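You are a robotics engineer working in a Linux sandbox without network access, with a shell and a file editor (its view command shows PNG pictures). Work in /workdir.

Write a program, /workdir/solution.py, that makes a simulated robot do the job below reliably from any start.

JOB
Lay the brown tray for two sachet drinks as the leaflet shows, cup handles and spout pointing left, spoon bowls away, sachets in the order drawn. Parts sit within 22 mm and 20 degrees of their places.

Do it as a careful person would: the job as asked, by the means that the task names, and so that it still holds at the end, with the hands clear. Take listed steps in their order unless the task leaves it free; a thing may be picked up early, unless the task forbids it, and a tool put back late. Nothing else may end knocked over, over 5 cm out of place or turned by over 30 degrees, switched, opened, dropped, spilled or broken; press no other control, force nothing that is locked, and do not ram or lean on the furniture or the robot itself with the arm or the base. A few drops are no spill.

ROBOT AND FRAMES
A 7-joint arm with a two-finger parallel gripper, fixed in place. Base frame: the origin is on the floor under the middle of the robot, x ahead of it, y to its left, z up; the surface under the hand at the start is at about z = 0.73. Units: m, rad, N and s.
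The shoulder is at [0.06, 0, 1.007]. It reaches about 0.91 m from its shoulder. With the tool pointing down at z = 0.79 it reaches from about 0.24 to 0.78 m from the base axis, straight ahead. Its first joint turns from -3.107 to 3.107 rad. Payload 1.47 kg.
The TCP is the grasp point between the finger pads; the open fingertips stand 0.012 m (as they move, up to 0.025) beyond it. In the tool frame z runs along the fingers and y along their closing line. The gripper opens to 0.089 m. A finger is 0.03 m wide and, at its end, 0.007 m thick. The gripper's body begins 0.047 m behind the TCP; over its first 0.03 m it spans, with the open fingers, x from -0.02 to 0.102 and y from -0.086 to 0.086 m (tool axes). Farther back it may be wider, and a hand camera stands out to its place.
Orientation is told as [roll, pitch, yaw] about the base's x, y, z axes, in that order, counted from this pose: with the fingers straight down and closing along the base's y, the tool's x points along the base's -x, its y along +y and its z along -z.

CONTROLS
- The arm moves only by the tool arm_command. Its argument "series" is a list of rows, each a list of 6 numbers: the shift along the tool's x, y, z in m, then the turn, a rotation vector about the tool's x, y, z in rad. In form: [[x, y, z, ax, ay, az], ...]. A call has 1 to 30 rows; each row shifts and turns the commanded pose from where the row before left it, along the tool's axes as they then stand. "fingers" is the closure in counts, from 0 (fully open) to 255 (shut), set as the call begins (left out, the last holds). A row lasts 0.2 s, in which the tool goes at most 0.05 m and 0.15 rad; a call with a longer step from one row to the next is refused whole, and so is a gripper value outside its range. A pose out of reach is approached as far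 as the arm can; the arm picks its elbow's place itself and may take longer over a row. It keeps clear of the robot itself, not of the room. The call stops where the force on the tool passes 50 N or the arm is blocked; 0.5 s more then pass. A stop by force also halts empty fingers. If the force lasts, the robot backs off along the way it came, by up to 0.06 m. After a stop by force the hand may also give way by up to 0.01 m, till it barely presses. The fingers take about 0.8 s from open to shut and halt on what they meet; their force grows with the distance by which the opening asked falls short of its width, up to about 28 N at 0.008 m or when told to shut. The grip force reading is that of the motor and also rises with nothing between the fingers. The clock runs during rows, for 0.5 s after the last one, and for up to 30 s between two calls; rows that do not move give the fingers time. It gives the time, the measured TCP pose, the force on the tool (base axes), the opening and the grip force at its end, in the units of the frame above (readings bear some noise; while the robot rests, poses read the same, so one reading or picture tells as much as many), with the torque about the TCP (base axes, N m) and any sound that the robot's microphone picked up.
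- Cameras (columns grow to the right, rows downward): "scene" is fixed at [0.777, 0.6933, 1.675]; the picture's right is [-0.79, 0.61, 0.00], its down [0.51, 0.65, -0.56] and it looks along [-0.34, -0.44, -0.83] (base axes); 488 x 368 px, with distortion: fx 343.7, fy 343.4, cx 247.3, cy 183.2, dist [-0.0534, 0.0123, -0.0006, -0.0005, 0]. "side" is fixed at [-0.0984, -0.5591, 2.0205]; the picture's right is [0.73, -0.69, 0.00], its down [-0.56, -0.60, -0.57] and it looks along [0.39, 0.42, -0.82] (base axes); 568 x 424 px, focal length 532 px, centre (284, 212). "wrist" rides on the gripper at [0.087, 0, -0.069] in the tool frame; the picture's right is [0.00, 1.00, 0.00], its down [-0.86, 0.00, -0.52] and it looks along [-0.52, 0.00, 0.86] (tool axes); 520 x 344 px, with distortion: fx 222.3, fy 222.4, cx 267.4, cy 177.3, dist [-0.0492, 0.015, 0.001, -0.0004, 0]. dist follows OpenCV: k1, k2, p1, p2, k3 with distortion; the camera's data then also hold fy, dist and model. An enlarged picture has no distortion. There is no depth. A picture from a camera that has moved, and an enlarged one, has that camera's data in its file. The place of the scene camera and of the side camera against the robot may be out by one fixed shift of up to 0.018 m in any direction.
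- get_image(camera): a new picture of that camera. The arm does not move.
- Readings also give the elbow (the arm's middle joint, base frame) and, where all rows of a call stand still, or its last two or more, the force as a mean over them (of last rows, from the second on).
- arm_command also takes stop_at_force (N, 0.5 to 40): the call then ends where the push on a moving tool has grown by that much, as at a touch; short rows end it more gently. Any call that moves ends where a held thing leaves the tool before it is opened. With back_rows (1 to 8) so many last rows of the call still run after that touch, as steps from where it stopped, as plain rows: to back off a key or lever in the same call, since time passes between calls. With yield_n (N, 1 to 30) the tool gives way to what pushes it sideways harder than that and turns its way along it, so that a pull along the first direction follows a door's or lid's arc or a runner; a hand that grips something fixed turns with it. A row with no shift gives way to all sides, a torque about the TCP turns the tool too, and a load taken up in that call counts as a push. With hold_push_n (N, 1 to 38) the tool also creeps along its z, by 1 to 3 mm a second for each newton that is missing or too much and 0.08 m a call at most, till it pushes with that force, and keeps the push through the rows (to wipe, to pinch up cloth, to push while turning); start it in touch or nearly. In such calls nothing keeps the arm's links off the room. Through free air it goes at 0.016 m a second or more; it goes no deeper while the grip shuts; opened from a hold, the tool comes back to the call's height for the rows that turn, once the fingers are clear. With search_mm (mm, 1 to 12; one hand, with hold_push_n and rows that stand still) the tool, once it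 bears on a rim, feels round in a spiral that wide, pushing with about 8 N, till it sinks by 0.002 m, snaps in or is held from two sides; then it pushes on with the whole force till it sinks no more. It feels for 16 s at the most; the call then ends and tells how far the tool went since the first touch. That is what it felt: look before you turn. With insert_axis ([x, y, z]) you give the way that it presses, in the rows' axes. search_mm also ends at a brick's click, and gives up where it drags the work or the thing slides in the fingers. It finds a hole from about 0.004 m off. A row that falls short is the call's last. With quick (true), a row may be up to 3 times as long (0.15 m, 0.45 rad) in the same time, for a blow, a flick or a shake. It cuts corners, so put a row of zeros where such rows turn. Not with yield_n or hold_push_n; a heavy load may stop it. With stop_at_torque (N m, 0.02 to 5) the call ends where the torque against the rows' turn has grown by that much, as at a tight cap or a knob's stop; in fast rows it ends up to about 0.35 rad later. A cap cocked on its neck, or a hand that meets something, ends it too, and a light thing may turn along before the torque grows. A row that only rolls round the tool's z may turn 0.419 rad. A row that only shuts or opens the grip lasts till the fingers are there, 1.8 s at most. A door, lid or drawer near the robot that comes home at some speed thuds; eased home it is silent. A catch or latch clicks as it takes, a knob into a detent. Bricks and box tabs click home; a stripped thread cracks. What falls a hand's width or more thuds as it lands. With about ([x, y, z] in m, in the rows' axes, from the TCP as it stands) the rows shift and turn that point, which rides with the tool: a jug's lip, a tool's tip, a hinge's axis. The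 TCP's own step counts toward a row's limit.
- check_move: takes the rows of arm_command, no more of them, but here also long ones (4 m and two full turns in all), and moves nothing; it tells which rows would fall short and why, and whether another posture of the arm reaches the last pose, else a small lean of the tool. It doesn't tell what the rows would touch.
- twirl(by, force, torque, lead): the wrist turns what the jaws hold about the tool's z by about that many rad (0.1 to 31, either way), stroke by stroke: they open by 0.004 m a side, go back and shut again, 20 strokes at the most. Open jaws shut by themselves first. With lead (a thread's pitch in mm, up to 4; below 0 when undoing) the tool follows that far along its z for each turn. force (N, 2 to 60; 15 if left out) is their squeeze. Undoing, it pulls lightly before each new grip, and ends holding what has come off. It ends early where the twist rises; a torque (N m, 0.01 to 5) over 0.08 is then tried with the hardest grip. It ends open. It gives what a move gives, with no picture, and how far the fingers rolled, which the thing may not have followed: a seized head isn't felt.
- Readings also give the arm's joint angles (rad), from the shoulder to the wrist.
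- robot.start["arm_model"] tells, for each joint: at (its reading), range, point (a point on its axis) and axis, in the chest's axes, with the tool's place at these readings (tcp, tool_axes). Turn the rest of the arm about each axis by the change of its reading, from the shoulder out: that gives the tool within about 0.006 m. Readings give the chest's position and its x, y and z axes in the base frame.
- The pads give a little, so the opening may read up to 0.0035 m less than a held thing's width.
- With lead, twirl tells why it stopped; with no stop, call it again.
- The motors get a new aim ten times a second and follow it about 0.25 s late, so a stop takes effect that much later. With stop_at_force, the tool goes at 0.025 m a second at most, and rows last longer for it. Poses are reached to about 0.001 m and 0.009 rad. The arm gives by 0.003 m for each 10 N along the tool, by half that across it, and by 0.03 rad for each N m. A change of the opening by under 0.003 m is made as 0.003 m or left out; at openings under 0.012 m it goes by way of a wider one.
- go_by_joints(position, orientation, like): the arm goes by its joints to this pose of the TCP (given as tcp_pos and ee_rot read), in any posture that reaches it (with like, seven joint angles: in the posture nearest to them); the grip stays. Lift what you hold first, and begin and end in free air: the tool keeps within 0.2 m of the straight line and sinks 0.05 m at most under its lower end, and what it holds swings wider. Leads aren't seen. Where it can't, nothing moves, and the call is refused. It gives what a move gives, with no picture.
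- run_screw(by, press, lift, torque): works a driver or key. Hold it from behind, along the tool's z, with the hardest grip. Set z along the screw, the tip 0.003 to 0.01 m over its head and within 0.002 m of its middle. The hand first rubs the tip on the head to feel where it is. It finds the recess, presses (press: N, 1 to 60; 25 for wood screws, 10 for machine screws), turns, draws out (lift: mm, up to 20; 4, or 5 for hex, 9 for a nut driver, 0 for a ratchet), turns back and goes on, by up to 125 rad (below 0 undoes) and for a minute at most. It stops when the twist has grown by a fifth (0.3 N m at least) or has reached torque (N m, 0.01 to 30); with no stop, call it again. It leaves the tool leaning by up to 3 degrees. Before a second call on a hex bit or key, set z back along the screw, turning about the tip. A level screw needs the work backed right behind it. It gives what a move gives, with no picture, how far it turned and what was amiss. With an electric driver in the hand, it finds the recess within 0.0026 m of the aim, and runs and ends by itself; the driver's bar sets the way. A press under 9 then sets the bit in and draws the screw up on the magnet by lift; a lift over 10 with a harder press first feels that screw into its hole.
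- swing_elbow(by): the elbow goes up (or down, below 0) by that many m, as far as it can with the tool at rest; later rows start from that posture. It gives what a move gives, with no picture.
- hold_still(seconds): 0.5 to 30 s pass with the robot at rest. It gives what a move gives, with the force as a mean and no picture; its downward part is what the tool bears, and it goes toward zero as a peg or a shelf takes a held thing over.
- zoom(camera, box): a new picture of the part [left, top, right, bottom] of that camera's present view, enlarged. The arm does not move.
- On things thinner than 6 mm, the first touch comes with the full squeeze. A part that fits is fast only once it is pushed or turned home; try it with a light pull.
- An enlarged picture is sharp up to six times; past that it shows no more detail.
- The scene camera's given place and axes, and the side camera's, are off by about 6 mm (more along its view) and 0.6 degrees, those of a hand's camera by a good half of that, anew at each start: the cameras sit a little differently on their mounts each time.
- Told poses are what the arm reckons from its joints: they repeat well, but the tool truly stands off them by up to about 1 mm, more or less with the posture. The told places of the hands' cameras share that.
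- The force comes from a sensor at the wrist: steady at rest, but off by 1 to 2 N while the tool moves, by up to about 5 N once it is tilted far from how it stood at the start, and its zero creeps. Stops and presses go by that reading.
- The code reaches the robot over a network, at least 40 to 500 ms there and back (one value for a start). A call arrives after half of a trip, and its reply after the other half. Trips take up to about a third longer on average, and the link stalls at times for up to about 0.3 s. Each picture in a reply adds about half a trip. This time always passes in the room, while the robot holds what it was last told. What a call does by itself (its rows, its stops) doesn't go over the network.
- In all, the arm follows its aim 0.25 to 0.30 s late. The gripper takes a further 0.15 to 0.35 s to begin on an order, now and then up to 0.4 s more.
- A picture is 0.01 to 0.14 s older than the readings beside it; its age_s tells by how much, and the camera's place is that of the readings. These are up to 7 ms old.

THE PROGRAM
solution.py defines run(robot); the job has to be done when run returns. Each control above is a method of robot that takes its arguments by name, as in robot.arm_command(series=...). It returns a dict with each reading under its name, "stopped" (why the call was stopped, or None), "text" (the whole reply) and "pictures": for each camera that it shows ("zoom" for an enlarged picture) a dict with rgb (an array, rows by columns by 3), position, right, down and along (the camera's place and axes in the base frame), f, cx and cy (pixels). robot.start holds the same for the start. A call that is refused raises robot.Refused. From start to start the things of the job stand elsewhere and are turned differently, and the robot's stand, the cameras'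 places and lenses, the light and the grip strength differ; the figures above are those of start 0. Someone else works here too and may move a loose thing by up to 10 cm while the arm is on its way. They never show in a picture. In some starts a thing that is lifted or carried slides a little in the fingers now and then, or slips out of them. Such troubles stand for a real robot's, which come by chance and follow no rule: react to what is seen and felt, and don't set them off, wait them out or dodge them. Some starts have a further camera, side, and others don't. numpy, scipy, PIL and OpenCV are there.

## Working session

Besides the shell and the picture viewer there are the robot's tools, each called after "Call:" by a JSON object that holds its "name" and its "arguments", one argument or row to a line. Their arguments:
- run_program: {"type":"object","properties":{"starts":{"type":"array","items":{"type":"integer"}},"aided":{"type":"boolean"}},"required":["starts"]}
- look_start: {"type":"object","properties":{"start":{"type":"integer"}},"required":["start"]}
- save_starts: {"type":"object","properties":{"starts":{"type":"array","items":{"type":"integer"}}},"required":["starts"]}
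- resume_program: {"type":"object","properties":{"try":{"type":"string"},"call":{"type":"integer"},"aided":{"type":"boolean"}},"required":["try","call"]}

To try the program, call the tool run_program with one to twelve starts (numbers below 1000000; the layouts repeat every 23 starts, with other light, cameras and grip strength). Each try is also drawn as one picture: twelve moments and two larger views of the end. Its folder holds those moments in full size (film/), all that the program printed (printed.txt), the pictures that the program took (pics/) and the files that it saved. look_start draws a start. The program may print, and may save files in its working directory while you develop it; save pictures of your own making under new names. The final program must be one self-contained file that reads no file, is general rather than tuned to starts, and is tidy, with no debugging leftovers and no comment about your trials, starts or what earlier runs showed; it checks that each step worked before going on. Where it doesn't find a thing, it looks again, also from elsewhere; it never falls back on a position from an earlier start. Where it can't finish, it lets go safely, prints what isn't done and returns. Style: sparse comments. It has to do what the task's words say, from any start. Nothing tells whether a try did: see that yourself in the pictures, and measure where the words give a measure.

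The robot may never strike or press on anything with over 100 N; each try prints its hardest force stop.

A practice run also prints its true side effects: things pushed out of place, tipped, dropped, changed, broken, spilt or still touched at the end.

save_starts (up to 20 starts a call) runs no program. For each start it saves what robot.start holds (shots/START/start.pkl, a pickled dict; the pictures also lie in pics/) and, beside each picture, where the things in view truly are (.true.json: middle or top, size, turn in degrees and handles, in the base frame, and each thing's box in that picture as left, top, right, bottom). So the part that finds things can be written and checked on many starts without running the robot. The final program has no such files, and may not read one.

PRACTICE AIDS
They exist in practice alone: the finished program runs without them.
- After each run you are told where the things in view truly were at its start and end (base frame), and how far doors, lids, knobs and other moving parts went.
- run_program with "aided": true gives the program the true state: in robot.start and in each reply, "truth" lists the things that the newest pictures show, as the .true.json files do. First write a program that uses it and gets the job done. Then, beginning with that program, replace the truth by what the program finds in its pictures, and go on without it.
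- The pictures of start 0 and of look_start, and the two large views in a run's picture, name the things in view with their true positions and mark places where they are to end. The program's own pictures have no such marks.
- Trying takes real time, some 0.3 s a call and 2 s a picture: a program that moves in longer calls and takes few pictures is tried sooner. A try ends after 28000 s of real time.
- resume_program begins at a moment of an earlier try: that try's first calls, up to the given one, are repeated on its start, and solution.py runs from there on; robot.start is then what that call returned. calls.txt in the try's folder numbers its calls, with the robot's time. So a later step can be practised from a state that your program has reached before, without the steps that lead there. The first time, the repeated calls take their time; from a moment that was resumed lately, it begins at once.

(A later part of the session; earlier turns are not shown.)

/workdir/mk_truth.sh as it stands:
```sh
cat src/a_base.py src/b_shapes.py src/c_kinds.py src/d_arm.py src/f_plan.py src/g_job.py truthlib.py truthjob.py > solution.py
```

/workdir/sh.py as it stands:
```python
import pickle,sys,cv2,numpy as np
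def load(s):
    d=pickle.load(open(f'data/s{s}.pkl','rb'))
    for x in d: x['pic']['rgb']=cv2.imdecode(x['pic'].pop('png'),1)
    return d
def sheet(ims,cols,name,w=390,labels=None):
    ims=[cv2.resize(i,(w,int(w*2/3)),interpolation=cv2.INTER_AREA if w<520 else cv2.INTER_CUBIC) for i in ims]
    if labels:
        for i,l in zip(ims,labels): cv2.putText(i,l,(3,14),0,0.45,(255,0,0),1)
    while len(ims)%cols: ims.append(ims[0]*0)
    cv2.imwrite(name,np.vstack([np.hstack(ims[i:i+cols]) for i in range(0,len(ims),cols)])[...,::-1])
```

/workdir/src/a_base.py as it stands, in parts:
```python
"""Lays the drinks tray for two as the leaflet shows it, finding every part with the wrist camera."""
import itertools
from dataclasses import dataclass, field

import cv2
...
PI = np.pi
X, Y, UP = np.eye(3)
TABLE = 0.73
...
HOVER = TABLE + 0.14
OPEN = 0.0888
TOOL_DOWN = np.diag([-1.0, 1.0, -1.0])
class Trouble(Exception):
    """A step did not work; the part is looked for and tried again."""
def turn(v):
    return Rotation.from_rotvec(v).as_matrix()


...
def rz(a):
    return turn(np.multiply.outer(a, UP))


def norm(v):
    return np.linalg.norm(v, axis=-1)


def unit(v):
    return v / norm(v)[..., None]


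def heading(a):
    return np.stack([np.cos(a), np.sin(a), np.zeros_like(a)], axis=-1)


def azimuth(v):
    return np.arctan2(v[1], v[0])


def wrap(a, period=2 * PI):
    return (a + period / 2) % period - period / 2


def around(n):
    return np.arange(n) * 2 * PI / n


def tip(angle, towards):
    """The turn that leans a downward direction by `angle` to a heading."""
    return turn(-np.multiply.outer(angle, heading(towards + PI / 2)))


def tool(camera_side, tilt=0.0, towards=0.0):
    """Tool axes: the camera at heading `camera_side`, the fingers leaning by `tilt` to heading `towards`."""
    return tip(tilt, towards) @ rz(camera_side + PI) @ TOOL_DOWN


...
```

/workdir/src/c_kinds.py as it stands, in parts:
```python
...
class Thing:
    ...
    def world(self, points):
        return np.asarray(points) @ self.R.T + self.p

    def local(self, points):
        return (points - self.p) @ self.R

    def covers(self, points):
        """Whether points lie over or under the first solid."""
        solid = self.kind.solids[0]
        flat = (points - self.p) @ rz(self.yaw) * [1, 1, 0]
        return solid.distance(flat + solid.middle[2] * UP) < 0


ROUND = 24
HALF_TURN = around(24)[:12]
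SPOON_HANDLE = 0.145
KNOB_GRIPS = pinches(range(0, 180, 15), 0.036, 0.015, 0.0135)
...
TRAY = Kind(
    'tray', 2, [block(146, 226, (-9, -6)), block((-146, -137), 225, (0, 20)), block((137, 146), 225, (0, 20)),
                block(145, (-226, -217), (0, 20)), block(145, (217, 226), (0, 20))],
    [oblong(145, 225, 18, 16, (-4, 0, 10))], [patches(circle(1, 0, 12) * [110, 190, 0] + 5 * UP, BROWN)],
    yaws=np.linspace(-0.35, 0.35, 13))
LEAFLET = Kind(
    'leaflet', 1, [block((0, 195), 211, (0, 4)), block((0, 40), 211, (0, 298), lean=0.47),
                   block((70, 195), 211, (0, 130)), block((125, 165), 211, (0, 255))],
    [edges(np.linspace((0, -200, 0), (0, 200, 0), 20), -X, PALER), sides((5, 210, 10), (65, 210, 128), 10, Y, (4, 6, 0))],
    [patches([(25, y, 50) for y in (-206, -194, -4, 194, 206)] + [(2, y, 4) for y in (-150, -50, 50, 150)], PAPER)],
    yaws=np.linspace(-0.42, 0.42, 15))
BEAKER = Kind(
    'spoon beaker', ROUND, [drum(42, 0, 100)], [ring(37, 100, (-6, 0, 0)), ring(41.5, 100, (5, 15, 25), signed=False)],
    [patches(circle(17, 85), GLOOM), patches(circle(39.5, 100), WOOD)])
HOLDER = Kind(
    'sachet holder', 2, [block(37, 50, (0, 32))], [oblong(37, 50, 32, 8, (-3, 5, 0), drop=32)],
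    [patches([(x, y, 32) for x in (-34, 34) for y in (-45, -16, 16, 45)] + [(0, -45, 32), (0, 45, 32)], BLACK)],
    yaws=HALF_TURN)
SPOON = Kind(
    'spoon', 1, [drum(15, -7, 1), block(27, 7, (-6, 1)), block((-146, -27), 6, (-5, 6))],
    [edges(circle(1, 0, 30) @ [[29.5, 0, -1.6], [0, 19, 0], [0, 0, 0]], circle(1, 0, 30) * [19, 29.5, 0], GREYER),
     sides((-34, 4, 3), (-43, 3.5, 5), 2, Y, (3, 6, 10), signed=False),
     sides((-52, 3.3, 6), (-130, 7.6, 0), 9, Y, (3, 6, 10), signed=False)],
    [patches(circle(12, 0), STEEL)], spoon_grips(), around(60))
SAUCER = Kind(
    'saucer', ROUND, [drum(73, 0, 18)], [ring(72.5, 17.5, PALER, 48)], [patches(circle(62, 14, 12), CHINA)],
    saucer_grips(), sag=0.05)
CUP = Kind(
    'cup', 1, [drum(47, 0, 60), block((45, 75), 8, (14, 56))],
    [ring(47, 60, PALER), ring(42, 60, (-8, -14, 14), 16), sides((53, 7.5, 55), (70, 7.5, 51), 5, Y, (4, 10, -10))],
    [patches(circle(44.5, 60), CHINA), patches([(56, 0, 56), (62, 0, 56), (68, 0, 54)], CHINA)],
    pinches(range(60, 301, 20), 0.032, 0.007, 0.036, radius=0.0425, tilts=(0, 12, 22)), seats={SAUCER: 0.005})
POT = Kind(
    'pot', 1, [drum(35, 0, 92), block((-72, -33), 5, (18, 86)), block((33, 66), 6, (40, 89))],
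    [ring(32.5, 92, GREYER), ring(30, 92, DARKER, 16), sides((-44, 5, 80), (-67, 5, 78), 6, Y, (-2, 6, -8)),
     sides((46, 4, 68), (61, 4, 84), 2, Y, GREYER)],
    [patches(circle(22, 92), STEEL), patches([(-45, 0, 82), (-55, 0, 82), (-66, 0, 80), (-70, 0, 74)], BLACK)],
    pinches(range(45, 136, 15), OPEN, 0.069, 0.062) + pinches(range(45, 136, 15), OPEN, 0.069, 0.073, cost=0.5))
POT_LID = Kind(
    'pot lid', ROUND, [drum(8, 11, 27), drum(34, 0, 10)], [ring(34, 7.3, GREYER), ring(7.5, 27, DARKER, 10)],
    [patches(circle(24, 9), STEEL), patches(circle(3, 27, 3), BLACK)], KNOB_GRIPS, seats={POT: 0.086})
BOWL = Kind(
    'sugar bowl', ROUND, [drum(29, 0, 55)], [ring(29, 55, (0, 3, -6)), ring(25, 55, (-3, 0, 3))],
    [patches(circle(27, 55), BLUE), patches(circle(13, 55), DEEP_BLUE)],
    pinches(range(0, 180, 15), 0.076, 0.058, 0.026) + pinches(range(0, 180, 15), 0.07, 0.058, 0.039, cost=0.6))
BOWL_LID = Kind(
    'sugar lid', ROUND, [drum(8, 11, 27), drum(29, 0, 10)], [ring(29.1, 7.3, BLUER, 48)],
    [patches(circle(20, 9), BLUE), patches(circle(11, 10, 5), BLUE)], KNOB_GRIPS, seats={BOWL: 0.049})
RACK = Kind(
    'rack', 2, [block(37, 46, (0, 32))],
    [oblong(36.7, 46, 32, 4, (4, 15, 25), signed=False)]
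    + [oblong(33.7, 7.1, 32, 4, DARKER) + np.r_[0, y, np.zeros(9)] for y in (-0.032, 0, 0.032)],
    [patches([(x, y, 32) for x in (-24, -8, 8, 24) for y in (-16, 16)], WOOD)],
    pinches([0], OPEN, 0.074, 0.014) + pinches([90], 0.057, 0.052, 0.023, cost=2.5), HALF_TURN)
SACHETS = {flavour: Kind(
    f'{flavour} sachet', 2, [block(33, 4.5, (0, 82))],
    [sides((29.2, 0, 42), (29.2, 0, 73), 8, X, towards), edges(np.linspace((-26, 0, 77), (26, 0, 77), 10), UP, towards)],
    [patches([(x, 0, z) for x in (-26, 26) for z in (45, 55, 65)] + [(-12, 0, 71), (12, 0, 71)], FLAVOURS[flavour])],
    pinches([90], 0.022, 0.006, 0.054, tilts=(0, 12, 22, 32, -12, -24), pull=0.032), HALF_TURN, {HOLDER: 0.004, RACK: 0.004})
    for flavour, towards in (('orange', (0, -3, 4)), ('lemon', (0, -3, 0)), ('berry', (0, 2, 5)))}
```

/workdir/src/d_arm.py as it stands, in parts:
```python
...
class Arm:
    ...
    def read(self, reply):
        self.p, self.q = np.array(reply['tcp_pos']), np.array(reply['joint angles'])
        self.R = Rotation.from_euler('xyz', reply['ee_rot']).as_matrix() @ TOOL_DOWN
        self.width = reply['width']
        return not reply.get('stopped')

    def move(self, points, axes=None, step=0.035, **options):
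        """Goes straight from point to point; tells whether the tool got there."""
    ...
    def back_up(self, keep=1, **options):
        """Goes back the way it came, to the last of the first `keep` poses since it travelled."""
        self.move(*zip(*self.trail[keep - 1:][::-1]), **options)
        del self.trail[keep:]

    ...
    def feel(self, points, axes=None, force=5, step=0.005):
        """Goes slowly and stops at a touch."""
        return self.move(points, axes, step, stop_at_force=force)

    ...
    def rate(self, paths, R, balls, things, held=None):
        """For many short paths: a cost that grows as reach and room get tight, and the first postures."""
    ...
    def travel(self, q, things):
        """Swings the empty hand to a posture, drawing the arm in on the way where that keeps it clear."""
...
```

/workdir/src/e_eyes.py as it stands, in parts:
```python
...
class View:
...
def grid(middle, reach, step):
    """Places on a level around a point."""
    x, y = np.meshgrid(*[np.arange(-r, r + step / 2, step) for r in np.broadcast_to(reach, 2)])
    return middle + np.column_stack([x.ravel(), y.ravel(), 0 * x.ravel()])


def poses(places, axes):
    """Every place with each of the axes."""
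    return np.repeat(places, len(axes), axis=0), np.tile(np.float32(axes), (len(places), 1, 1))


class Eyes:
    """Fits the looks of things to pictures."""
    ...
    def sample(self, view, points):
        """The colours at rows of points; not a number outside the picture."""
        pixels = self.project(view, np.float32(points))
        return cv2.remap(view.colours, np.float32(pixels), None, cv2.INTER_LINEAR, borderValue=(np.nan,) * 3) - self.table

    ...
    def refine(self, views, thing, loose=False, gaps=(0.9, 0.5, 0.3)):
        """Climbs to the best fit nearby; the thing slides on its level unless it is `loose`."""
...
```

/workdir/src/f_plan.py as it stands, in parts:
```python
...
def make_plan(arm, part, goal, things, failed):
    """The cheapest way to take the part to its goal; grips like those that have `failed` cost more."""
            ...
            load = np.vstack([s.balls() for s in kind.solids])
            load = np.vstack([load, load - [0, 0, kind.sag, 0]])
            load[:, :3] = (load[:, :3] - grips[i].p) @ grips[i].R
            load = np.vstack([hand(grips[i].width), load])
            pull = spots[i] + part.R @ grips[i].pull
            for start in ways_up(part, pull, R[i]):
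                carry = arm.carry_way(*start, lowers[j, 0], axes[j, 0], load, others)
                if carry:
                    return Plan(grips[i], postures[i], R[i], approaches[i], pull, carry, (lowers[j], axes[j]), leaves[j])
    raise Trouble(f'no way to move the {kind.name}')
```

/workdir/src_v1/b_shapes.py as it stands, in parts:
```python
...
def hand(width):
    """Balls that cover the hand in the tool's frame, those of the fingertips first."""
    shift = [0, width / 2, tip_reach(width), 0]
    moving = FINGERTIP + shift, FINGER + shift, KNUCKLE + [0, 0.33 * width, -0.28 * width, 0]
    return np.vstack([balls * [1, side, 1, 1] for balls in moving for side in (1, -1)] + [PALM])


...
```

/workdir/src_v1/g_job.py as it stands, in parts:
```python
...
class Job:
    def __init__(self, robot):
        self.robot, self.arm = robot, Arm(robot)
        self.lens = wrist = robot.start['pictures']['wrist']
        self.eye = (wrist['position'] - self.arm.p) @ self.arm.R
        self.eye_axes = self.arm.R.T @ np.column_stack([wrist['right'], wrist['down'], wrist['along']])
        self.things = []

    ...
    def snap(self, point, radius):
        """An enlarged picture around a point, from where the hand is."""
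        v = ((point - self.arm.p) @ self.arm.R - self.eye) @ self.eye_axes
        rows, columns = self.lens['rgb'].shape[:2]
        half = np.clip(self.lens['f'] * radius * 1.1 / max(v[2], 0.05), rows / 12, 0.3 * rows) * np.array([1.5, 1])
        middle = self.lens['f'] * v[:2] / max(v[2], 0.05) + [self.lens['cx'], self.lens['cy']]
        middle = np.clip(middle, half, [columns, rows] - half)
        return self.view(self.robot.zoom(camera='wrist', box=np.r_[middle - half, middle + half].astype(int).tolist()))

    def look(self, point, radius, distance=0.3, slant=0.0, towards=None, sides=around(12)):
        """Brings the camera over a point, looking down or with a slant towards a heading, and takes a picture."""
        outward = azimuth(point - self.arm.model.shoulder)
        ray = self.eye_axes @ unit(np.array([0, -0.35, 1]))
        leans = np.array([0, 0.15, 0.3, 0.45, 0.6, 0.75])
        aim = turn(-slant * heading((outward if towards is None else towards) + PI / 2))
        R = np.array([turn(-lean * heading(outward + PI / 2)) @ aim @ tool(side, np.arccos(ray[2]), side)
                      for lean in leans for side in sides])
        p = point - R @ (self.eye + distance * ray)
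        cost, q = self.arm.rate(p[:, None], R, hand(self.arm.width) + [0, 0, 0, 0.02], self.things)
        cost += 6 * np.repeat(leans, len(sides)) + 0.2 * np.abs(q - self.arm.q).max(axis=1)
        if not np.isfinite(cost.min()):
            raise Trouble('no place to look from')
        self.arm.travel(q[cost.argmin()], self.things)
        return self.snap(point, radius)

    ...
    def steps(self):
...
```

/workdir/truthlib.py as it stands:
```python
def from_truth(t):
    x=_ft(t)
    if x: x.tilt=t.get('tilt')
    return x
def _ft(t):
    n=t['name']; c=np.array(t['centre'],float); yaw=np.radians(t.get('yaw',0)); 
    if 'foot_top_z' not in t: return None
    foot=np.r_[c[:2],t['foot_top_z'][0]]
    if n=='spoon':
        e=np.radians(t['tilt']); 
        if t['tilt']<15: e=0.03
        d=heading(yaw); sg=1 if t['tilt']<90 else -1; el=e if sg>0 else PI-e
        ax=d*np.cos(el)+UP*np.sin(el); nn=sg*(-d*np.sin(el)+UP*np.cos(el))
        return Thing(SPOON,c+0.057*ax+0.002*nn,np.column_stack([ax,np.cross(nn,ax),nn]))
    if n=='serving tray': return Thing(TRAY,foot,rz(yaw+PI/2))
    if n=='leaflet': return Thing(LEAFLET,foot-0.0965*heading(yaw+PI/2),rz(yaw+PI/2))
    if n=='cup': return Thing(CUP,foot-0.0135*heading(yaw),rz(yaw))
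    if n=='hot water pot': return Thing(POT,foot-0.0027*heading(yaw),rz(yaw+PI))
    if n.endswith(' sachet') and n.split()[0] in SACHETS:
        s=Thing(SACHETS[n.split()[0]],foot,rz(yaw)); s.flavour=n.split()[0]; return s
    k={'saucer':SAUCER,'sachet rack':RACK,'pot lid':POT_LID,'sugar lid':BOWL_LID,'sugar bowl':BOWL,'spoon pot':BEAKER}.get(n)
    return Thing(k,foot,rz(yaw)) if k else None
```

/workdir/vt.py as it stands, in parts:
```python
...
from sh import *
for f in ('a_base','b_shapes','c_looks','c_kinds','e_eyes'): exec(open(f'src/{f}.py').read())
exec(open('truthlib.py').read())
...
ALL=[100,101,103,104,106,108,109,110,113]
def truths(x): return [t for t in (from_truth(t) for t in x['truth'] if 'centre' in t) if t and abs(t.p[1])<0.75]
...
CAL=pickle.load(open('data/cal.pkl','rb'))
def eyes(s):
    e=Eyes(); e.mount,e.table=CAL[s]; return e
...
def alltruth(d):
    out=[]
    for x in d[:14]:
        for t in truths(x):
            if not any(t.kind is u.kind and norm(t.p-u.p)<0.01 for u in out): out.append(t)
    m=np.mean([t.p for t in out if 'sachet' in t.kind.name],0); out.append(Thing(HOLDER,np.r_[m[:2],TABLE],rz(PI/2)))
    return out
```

```bash
cd /workdir; cat > src/g_scene.py <<'E'


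# Keeping track of the things

FOUND, SURE = 0.28, 0.5
# The three sachets in the leaflet's picture of the finished tray, from the left, and the colours printed for the flavours
DRAWN_AT = np.array([[0, 144, 114.5], [0, 133.5, 111.5], [0, 123, 109]]) / 1000 @ turn(-LEAFLET_LEAN * Y)
PRINTED = {'orange': (-0.53, -0.13, 0.29), 'lemon': (-0.25, -0.4, 0.03), 'berry': (-0.84, 0.61, 0.21)}


class Scene:
    def __init__(self, robot, arm):
        self.robot, self.arm, self.eyes = robot, arm, Eyes()
        self.lens = View(robot.start['pictures']['wrist'])
        self.eye, self.eye_axes = (self.lens.p - arm.p) @ arm.R, arm.R.T @ self.lens.R
        self.things = []

    def all(self, kind):
        return sorted((t for t in self.things if t.kind is kind), key=lambda t: -t.p[1])

    def snap(self, point, radius):
        """An enlarged picture around a point, from where the hand is."""
        v = ((point - self.arm.p) @ self.arm.R - self.eye) @ self.eye_axes
        scale, size = self.lens.f / max(v[2], 0.05), np.array(self.lens.colours.shape[1::-1])
        half = np.clip(1.1 * radius * scale / size[1], 0.085, 0.3) * size
        middle = np.clip(scale * v[:2] + self.lens.centre, half, size - half)
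        reply = self.robot.zoom(camera='wrist', box=np.r_[middle - half, middle + half].astype(int).tolist())
        return View(reply['pictures']['zoom'])

    def aim(self, point, distance=0.3, slant=0.0, towards=(0.0,), sides=around(12)):
        """Brings the camera over a point, looking down or with a slant to one of some headings, as near as it can."""
        ray = self.eye_axes @ unit(np.array([0, -0.35, 1]))
        leans = np.array([0, 0.15, 0.3, 0.45, 0.6, 0.75, -0.15, -0.3])
        wanted = np.array([tip(slant, way) @ tool(side, np.arccos(ray[2]), side) for way in towards for side in sides])
        R = (tip(leans, azimuth(point - self.arm.model.shoulder))[:, None] @ wanted).reshape(-1, 3, 3)
        for stretch in (1, 1.3, 0.8, 1.6):
            p = point - R @ (self.eye + stretch * distance * ray)
            cost, q = self.arm.rate(p[:, None], R, hand(self.arm.width) + [0, 0, 0, 0.02], self.things)
            cost += 6 * np.repeat(np.abs(leans), len(wanted)) + 0.2 * np.abs(q - self.arm.q).max(axis=1)
            if np.isfinite(cost.min()):
                return self.arm.travel(q[cost.argmin()], self.things)
        raise Trouble('no place to look from')

    def look(self, point, radius, *aiming, **options):
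        self.aim(point, *aiming, **options)
        return self.snap(point, radius)

    def sweep(self, shift=0.0):
        """Views of the whole table, each with the point in its middle."""
        points = [np.array([0.54 + shift / 3, y + shift, TABLE]) for y in (0.56, 0.28, 0, -0.28, -0.56)]
        return [(self.look(point, 0.3, 0.58, sides=(PI / 2, -PI / 2)), point) for point in points]

    def resting(self, thing, middle, reach):
        """The poses near a point in which a thing may rest: on the table, or on or in another thing."""
        kind, places = thing.kind, grid(np.r_[middle[:2], TABLE], reach, 1.15 * thing.kind.grain)
        free = np.ones(len(places), bool)
        for other in sorted(self.things, key=lambda t: t.p[2]):
            if other.kind in kind.seats:
                places[other.covers(places), 2] = other.p[2] + kind.seats[other.kind]
            elif other is not thing and kind not in other.kind.seats:
                free &= ~other.covers(places)
        for tray in self.all(TRAY):
            free &= np.abs(places[:, 1] - tray.p[1]) < 0.7
        if kind is not SPOON:
            return poses(places[free], rz(np.array(kind.yaws)))
        lying = poses(places[free] + 0.01 * UP, rz(kind.yaws) @ turn(-0.055 * Y))
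        yaws = np.tile(around(90), 3)
        bowls = self.all(BEAKER)[0].p + np.repeat([0.047, 0.052, 0.057], 90)[:, None] * heading(yaws) + 0.125 * UP
        return np.vstack([lying[0], bowls]), np.vstack([lying[1], np.float32(rz(yaws) @ turn(-0.96 * Y))])

    def search(self, views, thing, middle, reach):
        """Fits for a thing near a point, save those that are its twin."""
        p, R = self.resting(thing, middle, reach)
        fits = self.eyes.search(views, thing.kind, p, R, loose=thing.kind is SPOON) if len(p) else []
        return [fit for fit in fits if self.apart(fit, thing)]

    def apart(self, fit, thing):
        return not any(twin.covers(fit.p) for twin in self.all(thing.kind) if twin is not thing)

    def candidates(self, sweep, thing):
        fits = [fit for view, point in sweep for fit in self.search([view], thing, point, (0.38, 0.2))]
        fits.sort(key=lambda fit: -fit.score)
        return [fit for i, fit in enumerate(fits) if all(norm(fit.p - better.p) > 0.05 for better in fits[:i])]

    def fit(self, views, thing, guess):
        """The pose that the views bear out best. A thing is taken to have stayed, and to stand level, unless they object."""
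        stayed = self.eyes.refine(views, guess, loose=thing.kind is SPOON)
        stayed.score = (stayed.score + 0.05) * self.apart(stayed, thing)
        fits = [stayed] + ([] if stayed.score > SURE else self.search(views, thing, guess.p, 0.12))
        best = max(fits, key=lambda fit: fit.score)
        if thing.kind is SPOON:
            faces = [self.eyes.refine(views, Thing(SPOON, best.p, best.R @ turn(a * X)), loose=True) for a in (0, PI)]
            return max(faces, key=lambda fit: fit.score)
        if thing.kind.grips:
            tilted = self.eyes.refine(views, best, loose=True)
            tilted.score -= 0.05
            best = max(best, tilted, key=lambda fit: fit.score)
        return best

    def settle(self, thing, fit):
        """Takes on a new pose; what stands on the thing or in it goes along."""
        change = rz(0 if thing.kind.turns == ROUND else wrap(fit.yaw - thing.yaw, 2 * PI / thing.kind.turns))
        for rider in self.things:
            if thing.kind in rider.kind.seats and thing.covers(rider.p):
                rider.p, rider.R = rider.p + (change - np.eye(3)) @ (rider.p - thing.p) + fit.p - thing.p, change @ rider.R
        thing.p, thing.R = fit.p, fit.R

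    def examine(self, thing, guess):
        """Looks from two sides at where a thing may be; tells whether it is there."""
        kind, point = thing.kind, guess.world(thing.kind.middle)
        facing = guess.yaw if kind is SPOON or kind in SACHETS.values() else azimuth(point)
        radius, distance = (0.26, 0.55) if kind is TRAY else (0.11, 0.3)
        slants = (0.35, 0.7) if kind in SACHETS.values() else (0, 0.3 if kind is TRAY else 0.55)
        views = [self.look(point, radius, distance, slant, facing + np.array([PI, -PI]) / 2) for slant in slants]
        fit = self.fit(views, thing, guess)
        if fit.score > FOUND:
            self.settle(thing, fit)
        return fit.score > FOUND

    def inspect(self, thing):
        """Brings a thing's pose up to date; where it is gone, the whole table is searched for it."""
        if any(self.examine(thing, thing) for _ in range(2)):
            return
        for shift in (0.1, -0.1):
            if any(self.examine(thing, guess) for guess in self.candidates(self.sweep(shift), thing)[:3]):
                return
        raise Trouble(f'the {thing.kind.name} is nowhere to be seen')

    def still_there(self, part):
        """A last look with the fingers round the part. Spoons and sachets show too little from there."""
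        if part.kind is SPOON or part.kind in SACHETS.values():
            return True
        view = self.snap(part.world(part.kind.middle), 0.08)
        best = self.eyes.search([view], part.kind, *poses(grid(part.p, 0.036, 0.003), [part.R]))[0]
        return best.score > 0.2 and norm(best.p - part.p) < 0.005

    def survey(self):
        """Finds every thing from afar, sets the camera's place right, then looks at each thing from near by."""
        sweep = self.sweep()
        bare = np.vstack([grid([0.55, y, TABLE], (0.25, 0.12), 0.01) for y in (-0.38, 0.38)])
        self.eyes.table = np.nanmedian(np.hstack([self.eyes.sample(view, bare[None]) for view, _ in sweep])[0], axis=0)
        for kind in (TRAY, LEAFLET, CUP, CUP, SAUCER, SAUCER, POT_LID, BOWL_LID, POT, RACK, BEAKER, BOWL, HOLDER):
            self.things += self.candidates(sweep, Thing(kind, np.zeros(3), np.eye(3)))[:1]
        (leaflet,), (lid,), (beaker,), (holder,) = map(self.all, (LEAFLET, BOWL_LID, BEAKER, HOLDER))
        self.calibrate(lid)
        self.settle(leaflet, self.eyes.refine([view for view, _ in sweep], leaflet))
        for thing in self.things:
            if thing is not leaflet:
                self.inspect(thing)
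        for kind, base in [(SPOON, beaker), (SPOON, beaker), *((kind, holder) for kind in SACHETS.values())]:
            self.things.append(Thing(kind, base.p + (0.1 if kind is SPOON else 0.004) * UP, base.R @ rz(PI / 2)))
            self.inspect(self.things[-1])

    def calibrate(self, lid):
        for _ in range(3):
            self.inspect(lid)
            point, views = lid.world(lid.kind.middle), []
            outward = azimuth(point)
            for side, aside, distance, slant in ((0, 0, 0.45, 0), (0, 0, 0.28, 0.6), (0, 0, 0.28, -0.6), (0, 0.09, 0.25, 0),
                                                 (0, -0.09, 0.25, 0), (2.1, 0.09, 0.25, 0), (2.1, -0.09, 0.25, 0),
                                                 (-2.1, 0.09, 0.25, 0), (-2.1, -0.09, 0.25, 0)):
                with suppress(Trouble):
                    self.aim(point + aside * heading(outward + side + PI / 2), distance, slant, [outward + PI / 2], [outward + side])
                    views.append(self.snap(point, 0.05))
            if self.eyes.calibrate(views, lid):
                return
        raise Trouble('the camera could not be calibrated')

    def read_leaflet(self):
        """The flavours in the order drawn, from the left."""
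        leaflet = self.all(LEAFLET)[0]
        shifts = grid(np.zeros(3), 0.012, 0.001)[:, ::-1] @ turn(-LEAFLET_LEAN * Y)
        spots, orders = leaflet.world(DRAWN_AT + shifts[:, None]), list(itertools.permutations(PRINTED))
        for slant, aside in ((0.5, 0), (0.7, 0.4), (0.7, -0.4), (0.3, 0)):
            view = self.look(leaflet.world(DRAWN_AT[1]), 0.05, slant=slant, towards=[leaflet.yaw + aside])
            colours = self.eyes.sample(view, spots)
            misfits = [np.nanmin(norm((colours - [PRINTED[f] for f in order]) * [0.2, 1, 2]).sum(axis=1)) for order in orders]
            best, second = np.argsort(misfits)[:2]
            if misfits[best] < 0.75 * misfits[second]:
                return orders[best]
        raise Trouble('the leaflet could not be read')
E
cat > src/h_job.py <<'E'


# The job

@dataclass(eq=False)
class Step:
    """A part belongs at `spot` (mm ahead, to the left and up) from its base, turned by `yaw` against the tray."""
    name: str
    part: Thing
    base: Thing
    spot: tuple
    yaw: float = 0.0
    failures: list = field(default_factory=list)


class Job:
    def __init__(self, robot):
        self.robot, self.arm = robot, Arm(robot)
        self.scene = Scene(robot, self.arm)
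        self.stages = []

    def list_steps(self):
        """The leaflet's second and third steps. A spoon that is easy to lay goes to the tight place by the rim."""
        scene = self.scene
        (tray,), (rack,), (pot,), (bowl,) = map(scene.all, (TRAY, RACK, POT, BOWL))
        saucers, cups = scene.all(SAUCER), scene.all(CUP)
        spoons = sorted(scene.all(SPOON), key=lambda spoon: -spoon.R[2, 2])
        sachets = [scene.all(SACHETS[flavour])[0] for flavour in scene.read_leaflet()]
        return [
            [Step('left saucer', saucers[0], tray, (-58, 137, 5)), Step('right saucer', saucers[1], tray, (-58, -73, 5)),
             Step('right spoon', spoons[0], tray, (14, -176, 15)), Step('left spoon', spoons[1], tray, (14, 34, 15)),
             Step('rack', rack, tray, (86, 143, 5)), Step('pot', pot, tray, (88, -45, 5), PI / 2),
             Step('sugar bowl', bowl, tray, (95, -172, 5))],
            [Step('left cup', cups[0], saucers[0], (0, 0, 5), PI / 2), Step('right cup', cups[1], saucers[1], (0, 0, 5), PI / 2),
             Step('sugar lid', scene.all(BOWL_LID)[0], bowl, (0, 0, 49)), Step('pot lid', scene.all(POT_LID)[0], pot, (0, 0, 86)),
             *(Step(sachet.kind.name, sachet, rack, (0, 32 - 32 * i, 4)) for i, sachet in enumerate(sachets))]]

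    def goal(self, step):
        facing = self.scene.all(TRAY)[0].yaw
        if step.base.kind is RACK:
            facing += wrap(step.base.yaw - facing, PI)
        return Thing(step.part.kind, step.base.p + rz(facing) @ step.spot / 1000, rz(facing + step.yaw))

    def sits(self, step):
        part, goal = step.part, self.goal(step)
        turned = wrap(part.yaw - goal.yaw, 2 * PI / part.kind.turns)
        slack, rise, tilt = (0.005, 0.003, 0.07) if part.kind in (POT_LID, BOWL_LID) else (0.012, 0.008, 0.25)
        off = part.p - goal.p
        return norm(off[:2]) < slack and abs(off[2]) < rise and abs(turned) < 0.24 and part.R[2, 2] > np.cos(tilt)

    def take(self, part, plan, check):
        arm, grip = self.arm, plan.grip
        arm.grip(grip.opening)
        arm.travel(plan.posture, self.scene.things)
        if not arm.feel(plan.approach[2:], [plan.R] * 3, step=0.004):
            trouble = 'the fingers met something'
        elif check and not self.scene.still_there(part):
            trouble = 'it has been moved'
        elif arm.grip(0) < EMPTY or abs(arm.width - grip.width) > 0.006:
            trouble = 'the grip missed'
            arm.grip(grip.opening)
        else:
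            return
        arm.back_up(step=0.01)
        raise Trouble(trouble)

    def bring(self, part, plan, goal):
        """Carries the held part over and sets it down by touch; where its way is barred, it is put back."""
        arm, taken = self.arm, len(self.arm.trail)
        (points, axes), (lower, lower_axes) = plan.carry, plan.lower
        if (arm.move([plan.pull, points[0]], [plan.R, axes[0]], step=0.015) and arm.move(points[1:], axes[1:])
                and arm.feel([lower[0] + (0.012 + part.kind.sag) * UP], lower_axes[:1])):
            arm.feel(lower, lower_axes, force=18 if part.kind in (SAUCER, CUP) else 7, step=0.003)
        if arm.width < EMPTY:
            part.p = np.r_[(arm.p - arm.R @ plan.grip.R.T @ plan.grip.p)[:2], part.p[2]]
            arm.grip(plan.grip.opening)
            arm.rise()
            raise Trouble('it slipped out of the fingers')
        if norm(arm.p - lower[-1]) > 0.015:
            arm.back_up(min(taken + 2, len(arm.trail)), step=0.02)
            arm.back_up(taken, step=0.004, stop_at_force=7)
            arm.grip(plan.grip.opening)
            arm.back_up(step=0.01)
            raise Trouble('its way was barred')
        arm.grip(plan.grip.release)
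        arm.move([plan.leave + arm.p - lower[-1]], step=0.008)
        arm.rise()
        part.p, part.R = goal.p, goal.R

    def lay(self, step):
        scene, part = self.scene, step.part
        scene.inspect(step.base)
        if part.kind is SPOON:
            for neighbour in scene.all(BEAKER) + scene.all(SPOON):
                if neighbour is not part and norm((neighbour.p - part.p)[:2]) < 0.07:
                    scene.inspect(neighbour)
        scene.inspect(part)
        if self.sits(step):
            return
        goal, failed = self.goal(step), [grip for p, grip in step.failures if norm(p - part.p) < 0.004]
        plan = make_plan(self.arm, part, goal, scene.things, failed)
        step.failures.append((part.p, plan.grip))
        self.take(part, plan, check=not failed)
        self.bring(part, plan, goal)
        scene.inspect(part)

    def undone(self):
        return [step for stage in self.stages for step in stage if not self.sits(step)]

    def work(self, stage):
        """Lays the parts of a stage; one that will not go now gets further turns after the others."""
        for _ in range(3):
            for step in stage:
                for _ in range(3):
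                    if self.sits(step) or any(other.part is step.base for other in self.undone()):
                        break
                    try:
                        self.lay(step)
                    except Trouble as trouble:
                        print(f'{step.name}: {trouble}')

    def run(self):
        self.scene.survey()
        self.stages = self.list_steps()
        for _ in range(3):
            for stage in self.stages:
                self.work(stage)
            if self.undone():
                break
            for thing in self.scene.all(TRAY) + [step.part for stage in self.stages for step in stage]:
                self.scene.inspect(thing)
            if not self.undone():
                break


def run(robot):
    job = Job(robot)
    try:
        job.run()
    except (Trouble, robot.Refused) as trouble:
        print(f'Stopped: {trouble}')
    missing = [step.name for step in job.undone()] if job.stages else ['any part']
    print('Not laid: ' + ', '.join(missing) if missing else 'The tray is laid.')
E
rm src/g_job.py
python3 - <<'E'
def sub(f,a,b,n=1):
    s=open(f).read(); assert a in s,(f,a); open(f,'w').write(s.replace(a,b,n))
sub('src/a_base.py','import itertools\n','import itertools\nfrom contextlib import suppress\n')
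sub('src/a_base.py','OPEN = 0.0888','OPEN, EMPTY = 0.0888, 0.002')
sub('src/c_kinds.py','SPOON_HANDLE = 0.145','SPOON_HANDLE, LEAFLET_LEAN = 0.145, 0.47')
sub('src/c_kinds.py','lean=0.47','lean=LEAFLET_LEAN')
sub('src/f_plan.py','leaves[j])','leaves[j, 0])')
s=open('vt.py').read().replace("('a_base','b_shapes','c_looks','c_kinds','e_eyes')","('a_base','b_shapes','c_looks','c_kinds','d_arm','e_eyes','f_plan','g_scene')")
open('vt.py','w').write(s)
E
cat > t_sp.py <<'E'
exec(open('vt.py').read())
print(DRAWN_AT*1e3)
def scene(s,d):
    sc=Scene.__new__(Scene); sc.eyes=eyes(s); sc.things=[t for t in alltruth(d) if t.kind is not SPOON]; return sc
for s in ALL:
    d=load(s); sc=scene(s,d); e=sc.eyes
    for i,x in enumerate(d):
        if x['tag']=='second' and d[i-1]['tag']=='locate':
            vs=[View(d[i-1]['pic']),View(x['pic'])]; ts=[t for t in truths(x) if t.kind is SPOON]
            P=vs[0].p+vs[0].R@unit(np.r_[(np.array([260,173])-vs[0].centre)/vs[0].f,1])*0.3
            ts=[t for t in ts if norm(t.p-P)<0.1]
            for t in ts:
                if t.p[2]<0.8 and norm(t.p-0.04*t.R[:,0]-P)>0.03: continue
                out=[]
                for a in (0,PI):
                    f=e.refine(vs,Thing(SPOON,t.p+[0.002,-0.001,0.002],t.R@turn(a*X)),loose=True)
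                    c=e.sample(vs[0],f.world([[[21,y,0] for y in (-3,0,3)],[[-21,y,0] for y in (-3,0,3)]]/np.float64(1000)))[...,0].mean(1)
                    out.append('%.2f z%.0f roll %.0f sh %.2f'%(f.score,(f.p[2]-TABLE)*1e3,np.degrees(np.arcsin(f.R[2,1])),c[0]-c[1]))
                    if a==0: er=t.local(f.p)*1e3
                print(s,'up' if t.R[2,2]>0 else 'dn','ang %.2f'%np.arccos(unit(P-vs[0].p)@unit(P-vs[1].p)),out,er)
E
OMP_NUM_THREADS=1 python3 t_sp.py
```

```text
[[ 51.86 144.   102.08]
 [ 50.5  133.5   99.41]
 [ 49.36 123.    97.18]]
100 up ang 0.60 ['0.49 z121 roll -0 sh -0.58', '0.49 z123 roll -1 sh -0.64'] [-1.36 -1.12 -1.41]
100 dn ang 0.60 ['0.53 z128 roll -0 sh 0.55', '0.52 z129 roll -0 sh 0.49'] [ 3.34 -0.19  1.36]
100 up ang 0.60 ['0.67 z15 roll -0 sh 0.54', '0.67 z14 roll -1 sh 0.54'] [ 0.81  0.57 -1.  ]
100 dn ang 0.60 ['0.51 z128 roll -3 sh 0.54', '0.51 z129 roll 3 sh 0.39'] [ 4.21 -0.47  2.73]
100 up ang 0.60 ['0.67 z17 roll 8 sh 0.67', '0.65 z16 roll -7 sh 0.72'] [ 0.22 -1.17  0.82]
101 up ang 0.60 ['0.52 z123 roll 0 sh -0.58', '0.54 z123 roll -0 sh -0.65'] [-0.73  1.48  1.08]
101 dn ang 0.60 ['0.51 z128 roll -0 sh 0.59', '0.52 z128 roll -1 sh 0.52'] [2.8  0.45 0.97]
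101 up ang 0.60 ['0.68 z16 roll -3 sh 0.56', '0.67 z15 roll -2 sh 0.56'] [1.61 0.54 0.17]
101 dn ang 0.60 ['0.54 z128 roll -1 sh 0.59', '0.53 z128 roll 2 sh 0.40'] [2.66 0.24 1.23]
101 up ang 0.60 ['0.67 z15 roll 6 sh 0.62', '0.63 z16 roll -4 sh 0.58'] [ 1.52  0.27 -0.65]
103 up ang 0.60 ['0.50 z127 roll -1 sh -0.71', '0.52 z124 roll 0 sh -0.72'] [2.3  0.08 3.33]
103 dn ang 0.60 ['0.54 z128 roll -0 sh 0.79', '0.53 z127 roll -1 sh 0.59'] [ 3.24 -0.6   1.09]
103 up ang 0.61 ['0.68 z17 roll -3 sh 0.55', '0.68 z17 roll 2 sh 0.57'] [ 2.11 -0.63  0.89]
103 dn ang 0.60 ['0.52 z131 roll -5 sh 0.73', '0.52 z131 roll 4 sh 0.47'] [ 5.38 -0.35  0.08]
103 up ang 0.60 ['0.68 z17 roll 6 sh 0.80', '0.68 z16 roll -4 sh 0.83'] [1.63 0.04 0.75]
104 up ang 0.60 ['0.49 z122 roll -2 sh -0.59', '0.51 z122 roll 1 sh -0.64'] [-2.3   0.81  0.16]
104 dn ang 0.60 ['0.51 z128 roll 0 sh 0.63', '0.51 z128 roll -1 sh 0.49'] [ 2.48 -0.51  0.91]
104 up ang 0.60 ['0.68 z16 roll -2 sh 0.55', '0.67 z15 roll -1 sh 0.57'] [ 0.02  0.49 -0.05]
104 dn ang 0.60 ['0.50 z129 roll -3 sh 0.56', '0.51 z129 roll 3 sh 0.37'] [ 3.35 -2.04  0.63]
104 up ang 0.60 ['0.66 z15 roll 0 sh 0.45', '0.61 z15 roll -3 sh 0.46'] [ 1.33 -0.84 -0.64]
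106 up ang 0.60 ['0.54 z122 roll -0 sh -0.64', '0.54 z123 roll 0 sh -0.70'] [-2.31  1.03  0.38]
106 dn ang 0.60 ['0.55 z127 roll -0 sh 0.66', '0.53 z127 roll -1 sh 0.43'] [1.74 0.35 2.02]
106 up ang 0.60 ['0.73 z16 roll -4 sh 0.51', '0.71 z15 roll -1 sh 0.51'] [ 1.83  0.29 -0.08]
106 dn ang 0.60 ['0.55 z127 roll -1 sh 0.72', '0.54 z127 roll 2 sh 0.44'] [1.8  0.23 0.77]
106 up ang 0.60 ['0.71 z15 roll -3 sh 0.45', '0.65 z14 roll 1 sh 0.46'] [ 1.79  0.51 -0.89]
108 up ang 0.60 ['0.54 z124 roll 0 sh -0.71', '0.54 z124 roll 0 sh -0.72'] [ 0.58 -0.3   0.51]
108 dn ang 0.60 ['0.57 z127 roll 1 sh 0.76', '0.56 z128 roll -2 sh 0.66'] [ 2.23 -0.7   1.91]
108 up ang 0.60 ['0.71 z16 roll -5 sh 0.51', '0.71 z15 roll 2 sh 0.50'] [ 0.4   0.35 -0.12]
108 dn ang 0.60 ['0.55 z129 roll -5 sh 0.72', '0.53 z130 roll 6 sh 0.33'] [ 3.38 -1.51  1.11]
108 up ang 0.60 ['0.73 z17 roll 5 sh 0.73', '0.71 z16 roll -6 sh 0.77'] [-0.24 -0.17  0.86]
109 up ang 0.60 ['0.48 z121 roll -1 sh -0.49', '0.46 z122 roll -0 sh -0.55'] [-2.78 -0.01 -0.3 ]
109 dn ang 0.60 ['0.47 z130 roll 1 sh 0.49', '0.46 z129 roll -1 sh 0.36'] [4.13 0.67 0.3 ]
109 up ang 0.61 ['0.69 z13 roll -1 sh 0.47', '0.66 z12 roll -2 sh 0.46'] [ 1.65  0.53 -3.21]
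109 dn ang 0.60 ['0.50 z130 roll -1 sh 0.42', '0.49 z130 roll 1 sh 0.35'] [4.32 0.2  0.35]
109 up ang 0.60 ['0.69 z15 roll 8 sh 0.64', '0.64 z15 roll -8 sh 0.69'] [ 1.76 -0.81 -0.51]
110 up ang 0.60 ['0.53 z122 roll 1 sh -0.55', '0.54 z122 roll -0 sh -0.61'] [-3.09  0.8   0.83]
110 dn ang 0.60 ['0.51 z128 roll -1 sh 0.48', '0.54 z128 roll 1 sh 0.42'] [ 2.44 -0.12  1.15]
110 up ang 0.60 ['0.68 z15 roll -2 sh 0.57', '0.67 z15 roll -4 sh 0.58'] [ 1.97 -0.25 -0.53]
110 dn ang 0.59 ['0.52 z129 roll -3 sh 0.51', '0.51 z127 roll 2 sh 0.29'] [ 3.32 -0.01  0.57]
110 up ang 0.60 ['0.68 z16 roll 8 sh 0.77', '0.65 z16 roll -7 sh 0.80'] [ 1.41 -1.06 -0.13]
113 up ang 0.59 ['0.53 z122 roll -1 sh -0.66', '0.54 z122 roll 1 sh -0.71'] [-2.56  0.73  1.1 ]
113 dn ang 0.59 ['0.50 z128 roll -0 sh 0.50', '0.49 z128 roll -1 sh 0.40'] [2.59 0.45 0.86]
113 up ang 0.60 ['0.71 z16 roll -3 sh 0.56', '0.71 z15 roll -1 sh 0.56'] [ 1.56  0.22 -0.22]
113 dn ang 0.60 ['0.51 z128 roll -2 sh 0.50', '0.51 z126 roll 2 sh 0.32'] [2.23 0.05 0.35]
113 up ang 0.60 ['0.71 z16 roll 5 sh 0.66', '0.69 z17 roll -4 sh 0.69'] [ 1.07 -0.43  0.68]
```

```bash
cd /workdir; python3 - <<'E'
def sub(f,a,b,n=1):
    s=open(f).read(); assert a in s,(f,a); open(f,'w').write(s.replace(a,b,n))
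sub('src/g_scene.py','''            faces = [self.eyes.refine(views, Thing(SPOON, best.p, best.R @ turn(a * X)), loose=True) for a in (0, PI)]
            return max(faces, key=lambda fit: fit.score)
''','''            return self.face(views, best)
''')
sub('src/g_scene.py','''    def settle(self''','''    def face(self, views, spoon):
        """Turns a spoon's fit over if need be: where it leans hollow side up, its tip is darker than its neck."""
        ends = spoon.world([[(x, y, 0) for y in (-0.003, 0, 0.003)] for x in (0.021, -0.021)])
        at_tip, at_neck = self.eyes.sample(views[0], ends)[..., 0].mean(axis=1)
        if (spoon.R[2, 0] < 0.5 or at_tip < at_neck) == (spoon.R[2, 2] > 0):
            return spoon
        return self.eyes.refine(views, Thing(SPOON, spoon.p, spoon.R @ turn(PI * X)), loose=True)

    def settle(self''')
E
cat > t_sv.py <<'E'
exec(open('vt.py').read())
import warnings; warnings.simplefilter('ignore')
for s in map(int,sys.argv[1:]):
    d=load(s); sc=Scene.__new__(Scene); sc.eyes=e=Eyes(); sc.things=[]; T=alltruth(d); t0=time.time()
    sweep=[(View(x['pic']),np.array([0.54,y,TABLE])) for x,y in zip(d,(0,.28,.56,-.28,-.56))]
    bare = np.vstack([grid([0.55, y, TABLE], (0.25, 0.12), 0.01) for y in (-0.38, 0.38)])
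    e.table = np.nanmedian(np.hstack([e.sample(view, bare[None]) for view, _ in sweep])[0], axis=0)
    out=[]
    for kind in (TRAY, LEAFLET, CUP, CUP, SAUCER, SAUCER, POT_LID, BOWL_LID, POT, RACK, BEAKER, BOWL, HOLDER):
        c=sc.candidates(sweep, Thing(kind, np.zeros(3), np.eye(3))); sc.things+=c[:1]
        er=min([norm(t.p-c[0].p) for t in T if t.kind is kind]+[9])
        out.append('%s %.2f/%.2f %.0f'%(kind.name[:3]+kind.name[-1],c[0].score,c[1].score if len(c)>1 else 0,er*1e3))
    print(s,'%.0fs'%(time.time()-t0),' | '.join(out))
    e.mount=CAL[s][0]; leaflet=sc.all(LEAFLET)[0]; sc.settle(leaflet,e.refine([v for v,_ in sweep],leaflet))
    v=[View(x['pic']) for x in d if x['tag']=='leaflet'][0]
    shifts = grid(np.zeros(3), 0.012, 0.001)[:, ::-1] @ turn(-LEAFLET_LEAN * Y)
    spots, orders = leaflet.world(DRAWN_AT + shifts[:, None]), list(itertools.permutations(PRINTED))
    colours = e.sample(v, spots)
    m=np.array([norm((colours - [PRINTED[f] for f in order]) * [0.2, 1, 2]).sum(axis=1) for order in orders])
    v=[View(x['pic']) for x in d if x['tag']=='flavour']; h=sc.all(HOLDER)[0]; f=sc.fit(v,h,h)
    print('   ',np.nanmin(m,1),shifts[np.nanargmin(m[0])]*1e3,'holder %.2f'%f.score)
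E
(OMP_NUM_THREADS=1 python3 t_sv.py 100 101 103 104 > o1.txt 2>&1 &) ; OMP_NUM_THREADS=1 python3 t_sv.py 106 108 109 110 113; cat o1.txt
```

```text
106 24s tray 0.75/0.24 5 | leat 0.58/0.25 3 | cupp 0.71/0.68 2 | cupp 0.68/0.14 1 | saur 0.59/0.54 1 | saur 0.54/0.13 3 | potd 0.56/0.24 1 | sugd 0.51/0.20 2 | pott 0.54/0.18 3 | rack 0.70/0.20 3 | spor 0.46/0.22 3 | sugl 0.40/0.09 0 | sacr 0.45/0.23 4
    [0.03 0.99 1.13 0.38 0.54 1.24] [-1.36  1.   -2.67] holder 0.29
108 21s tray 0.55/0.24 8 | leat 0.51/0.33 1 | cupp 0.70/0.70 4 | cupp 0.70/0.14 4 | saur 0.66/0.61 5 | saur 0.61/0.20 4 | potd 0.61/0.23 4 | sugd 0.51/0.19 4 | pott 0.53/0.18 3 | rack 0.64/0.19 5 | spor 0.42/0.20 6 | sugl 0.37/0.08 4 | sacr 0.52/0.13 5
    [0.04 0.97 1.14 0.4  0.53 1.22] [-1.81 -2.   -3.57] holder 0.34
109 21s tray 0.39/0.31 5 | leat 0.39/0.33 2 | cupp 0.72/0.68 2 | cupp 0.68/0.15 4 | saur 0.69/0.51 4 | saur 0.51/0.15 3 | potd 0.53/0.25 5 | sugd 0.50/0.20 4 | pott 0.47/0.17 2 | rack 0.63/0.16 3 | spor 0.39/0.22 3 | sugl 0.38/0.09 4 | sacr 0.42/0.23 4
    [0.02 0.97 1.15 0.35 0.53 1.27] [-0.45  2.   -0.89] holder 0.34
110 22s tray 0.38/0.29 5 | leat 0.36/0.28 2 | cupp 0.70/0.66 1 | cupp 0.66/0.15 2 | saur 0.69/0.66 2 | saur 0.66/0.17 3 | potd 0.53/0.21 3 | sugd 0.52/0.17 4 | pott 0.35/0.16 1 | rack 0.61/0.19 1 | spor 0.36/0.26 1 | sugl 0.35/0.08 0 | sacr 0.40/0.23 2
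    [0.05 1.03 1.16 0.41 0.58 1.24] [1.36 0.   2.67] holder 0.33
113 20s tray 0.71/0.24 6 | leat 0.69/0.21 6 | cupp 0.68/0.67 6 | cupp 0.67/0.15 8 | saur 0.66/0.62 8 | saur 0.62/0.18 7 | potd 0.58/0.21 6 | sugd 0.49/0.18 9 | pott 0.48/0.18 8 | rack 0.55/0.19 8 | spor 0.40/0.22 7 | sugl 0.41/0.09 8 | sacr 0.43/0.19 10
    [0.08 1.01 1.14 0.38 0.63 1.26] [0. 1. 0.] holder 0.31
100 22s tray 0.56/0.19 7 | leat 0.63/0.26 4 | cupp 0.66/0.64 4 | cupp 0.64/0.15 3 | saur 0.52/0.52 2 | saur 0.52/0.16 3 | potd 0.56/0.26 4 | sugd 0.47/0.15 2 | pott 0.47/0.18 4 | rack 0.56/0.19 2 | spor 0.36/0.23 3 | sugl 0.24/0.07 2 | sacr 0.42/0.23 2
    [0.05 0.96 1.12 0.41 0.75 0.89] [0.45 4.   0.89] holder 0.32
101 21s tray 0.70/0.22 5 | leat 0.49/0.33 4 | cupp 0.69/0.67 4 | cupp 0.67/0.15 7 | saur 0.67/0.55 5 | saur 0.55/0.13 5 | potd 0.53/0.24 6 | sugd 0.48/0.21 4 | pott 0.50/0.16 5 | rack 0.57/0.17 5 | spor 0.37/0.21 4 | sugl 0.40/0.07 6 | sacr 0.51/0.19 6
    [0.05 0.96 1.12 0.37 0.55 1.24] [-1.36  0.   -2.67] holder 0.35
103 21s tray 0.40/0.22 11 | leat 0.40/0.32 6 | cupp 0.67/0.65 5 | cupp 0.65/0.13 4 | saur 0.65/0.59 4 | saur 0.59/0.17 4 | potd 0.56/0.27 4 | sugd 0.46/0.19 6 | pott 0.47/0.18 4 | rack 0.52/0.21 4 | spor 0.41/0.24 5 | sugl 0.28/0.05 4 | sacr 0.33/0.23 5
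    [0.04 0.98 1.16 0.4  0.58 1.21] [ 1.36 -2.    2.67] holder 0.32
104 22s tray 0.51/0.17 8 | leat 0.54/0.31 4 | cupp 0.63/0.62 1 | cupp 0.62/0.13 2 | saur 0.50/0.44 3 | saur 0.44/0.13 1 | potd 0.53/0.17 2 | sugd 0.51/0.22 1 | pott 0.45/0.18 2 | rack 0.54/0.20 3 | spor 0.43/0.20 3 | sugl 0.32/0.07 1 | sacr 0.39/0.25 3
    [0.05 1.02 1.14 0.37 0.59 1.3 ] [ 1.36 -1.    2.67] holder 0.27
```

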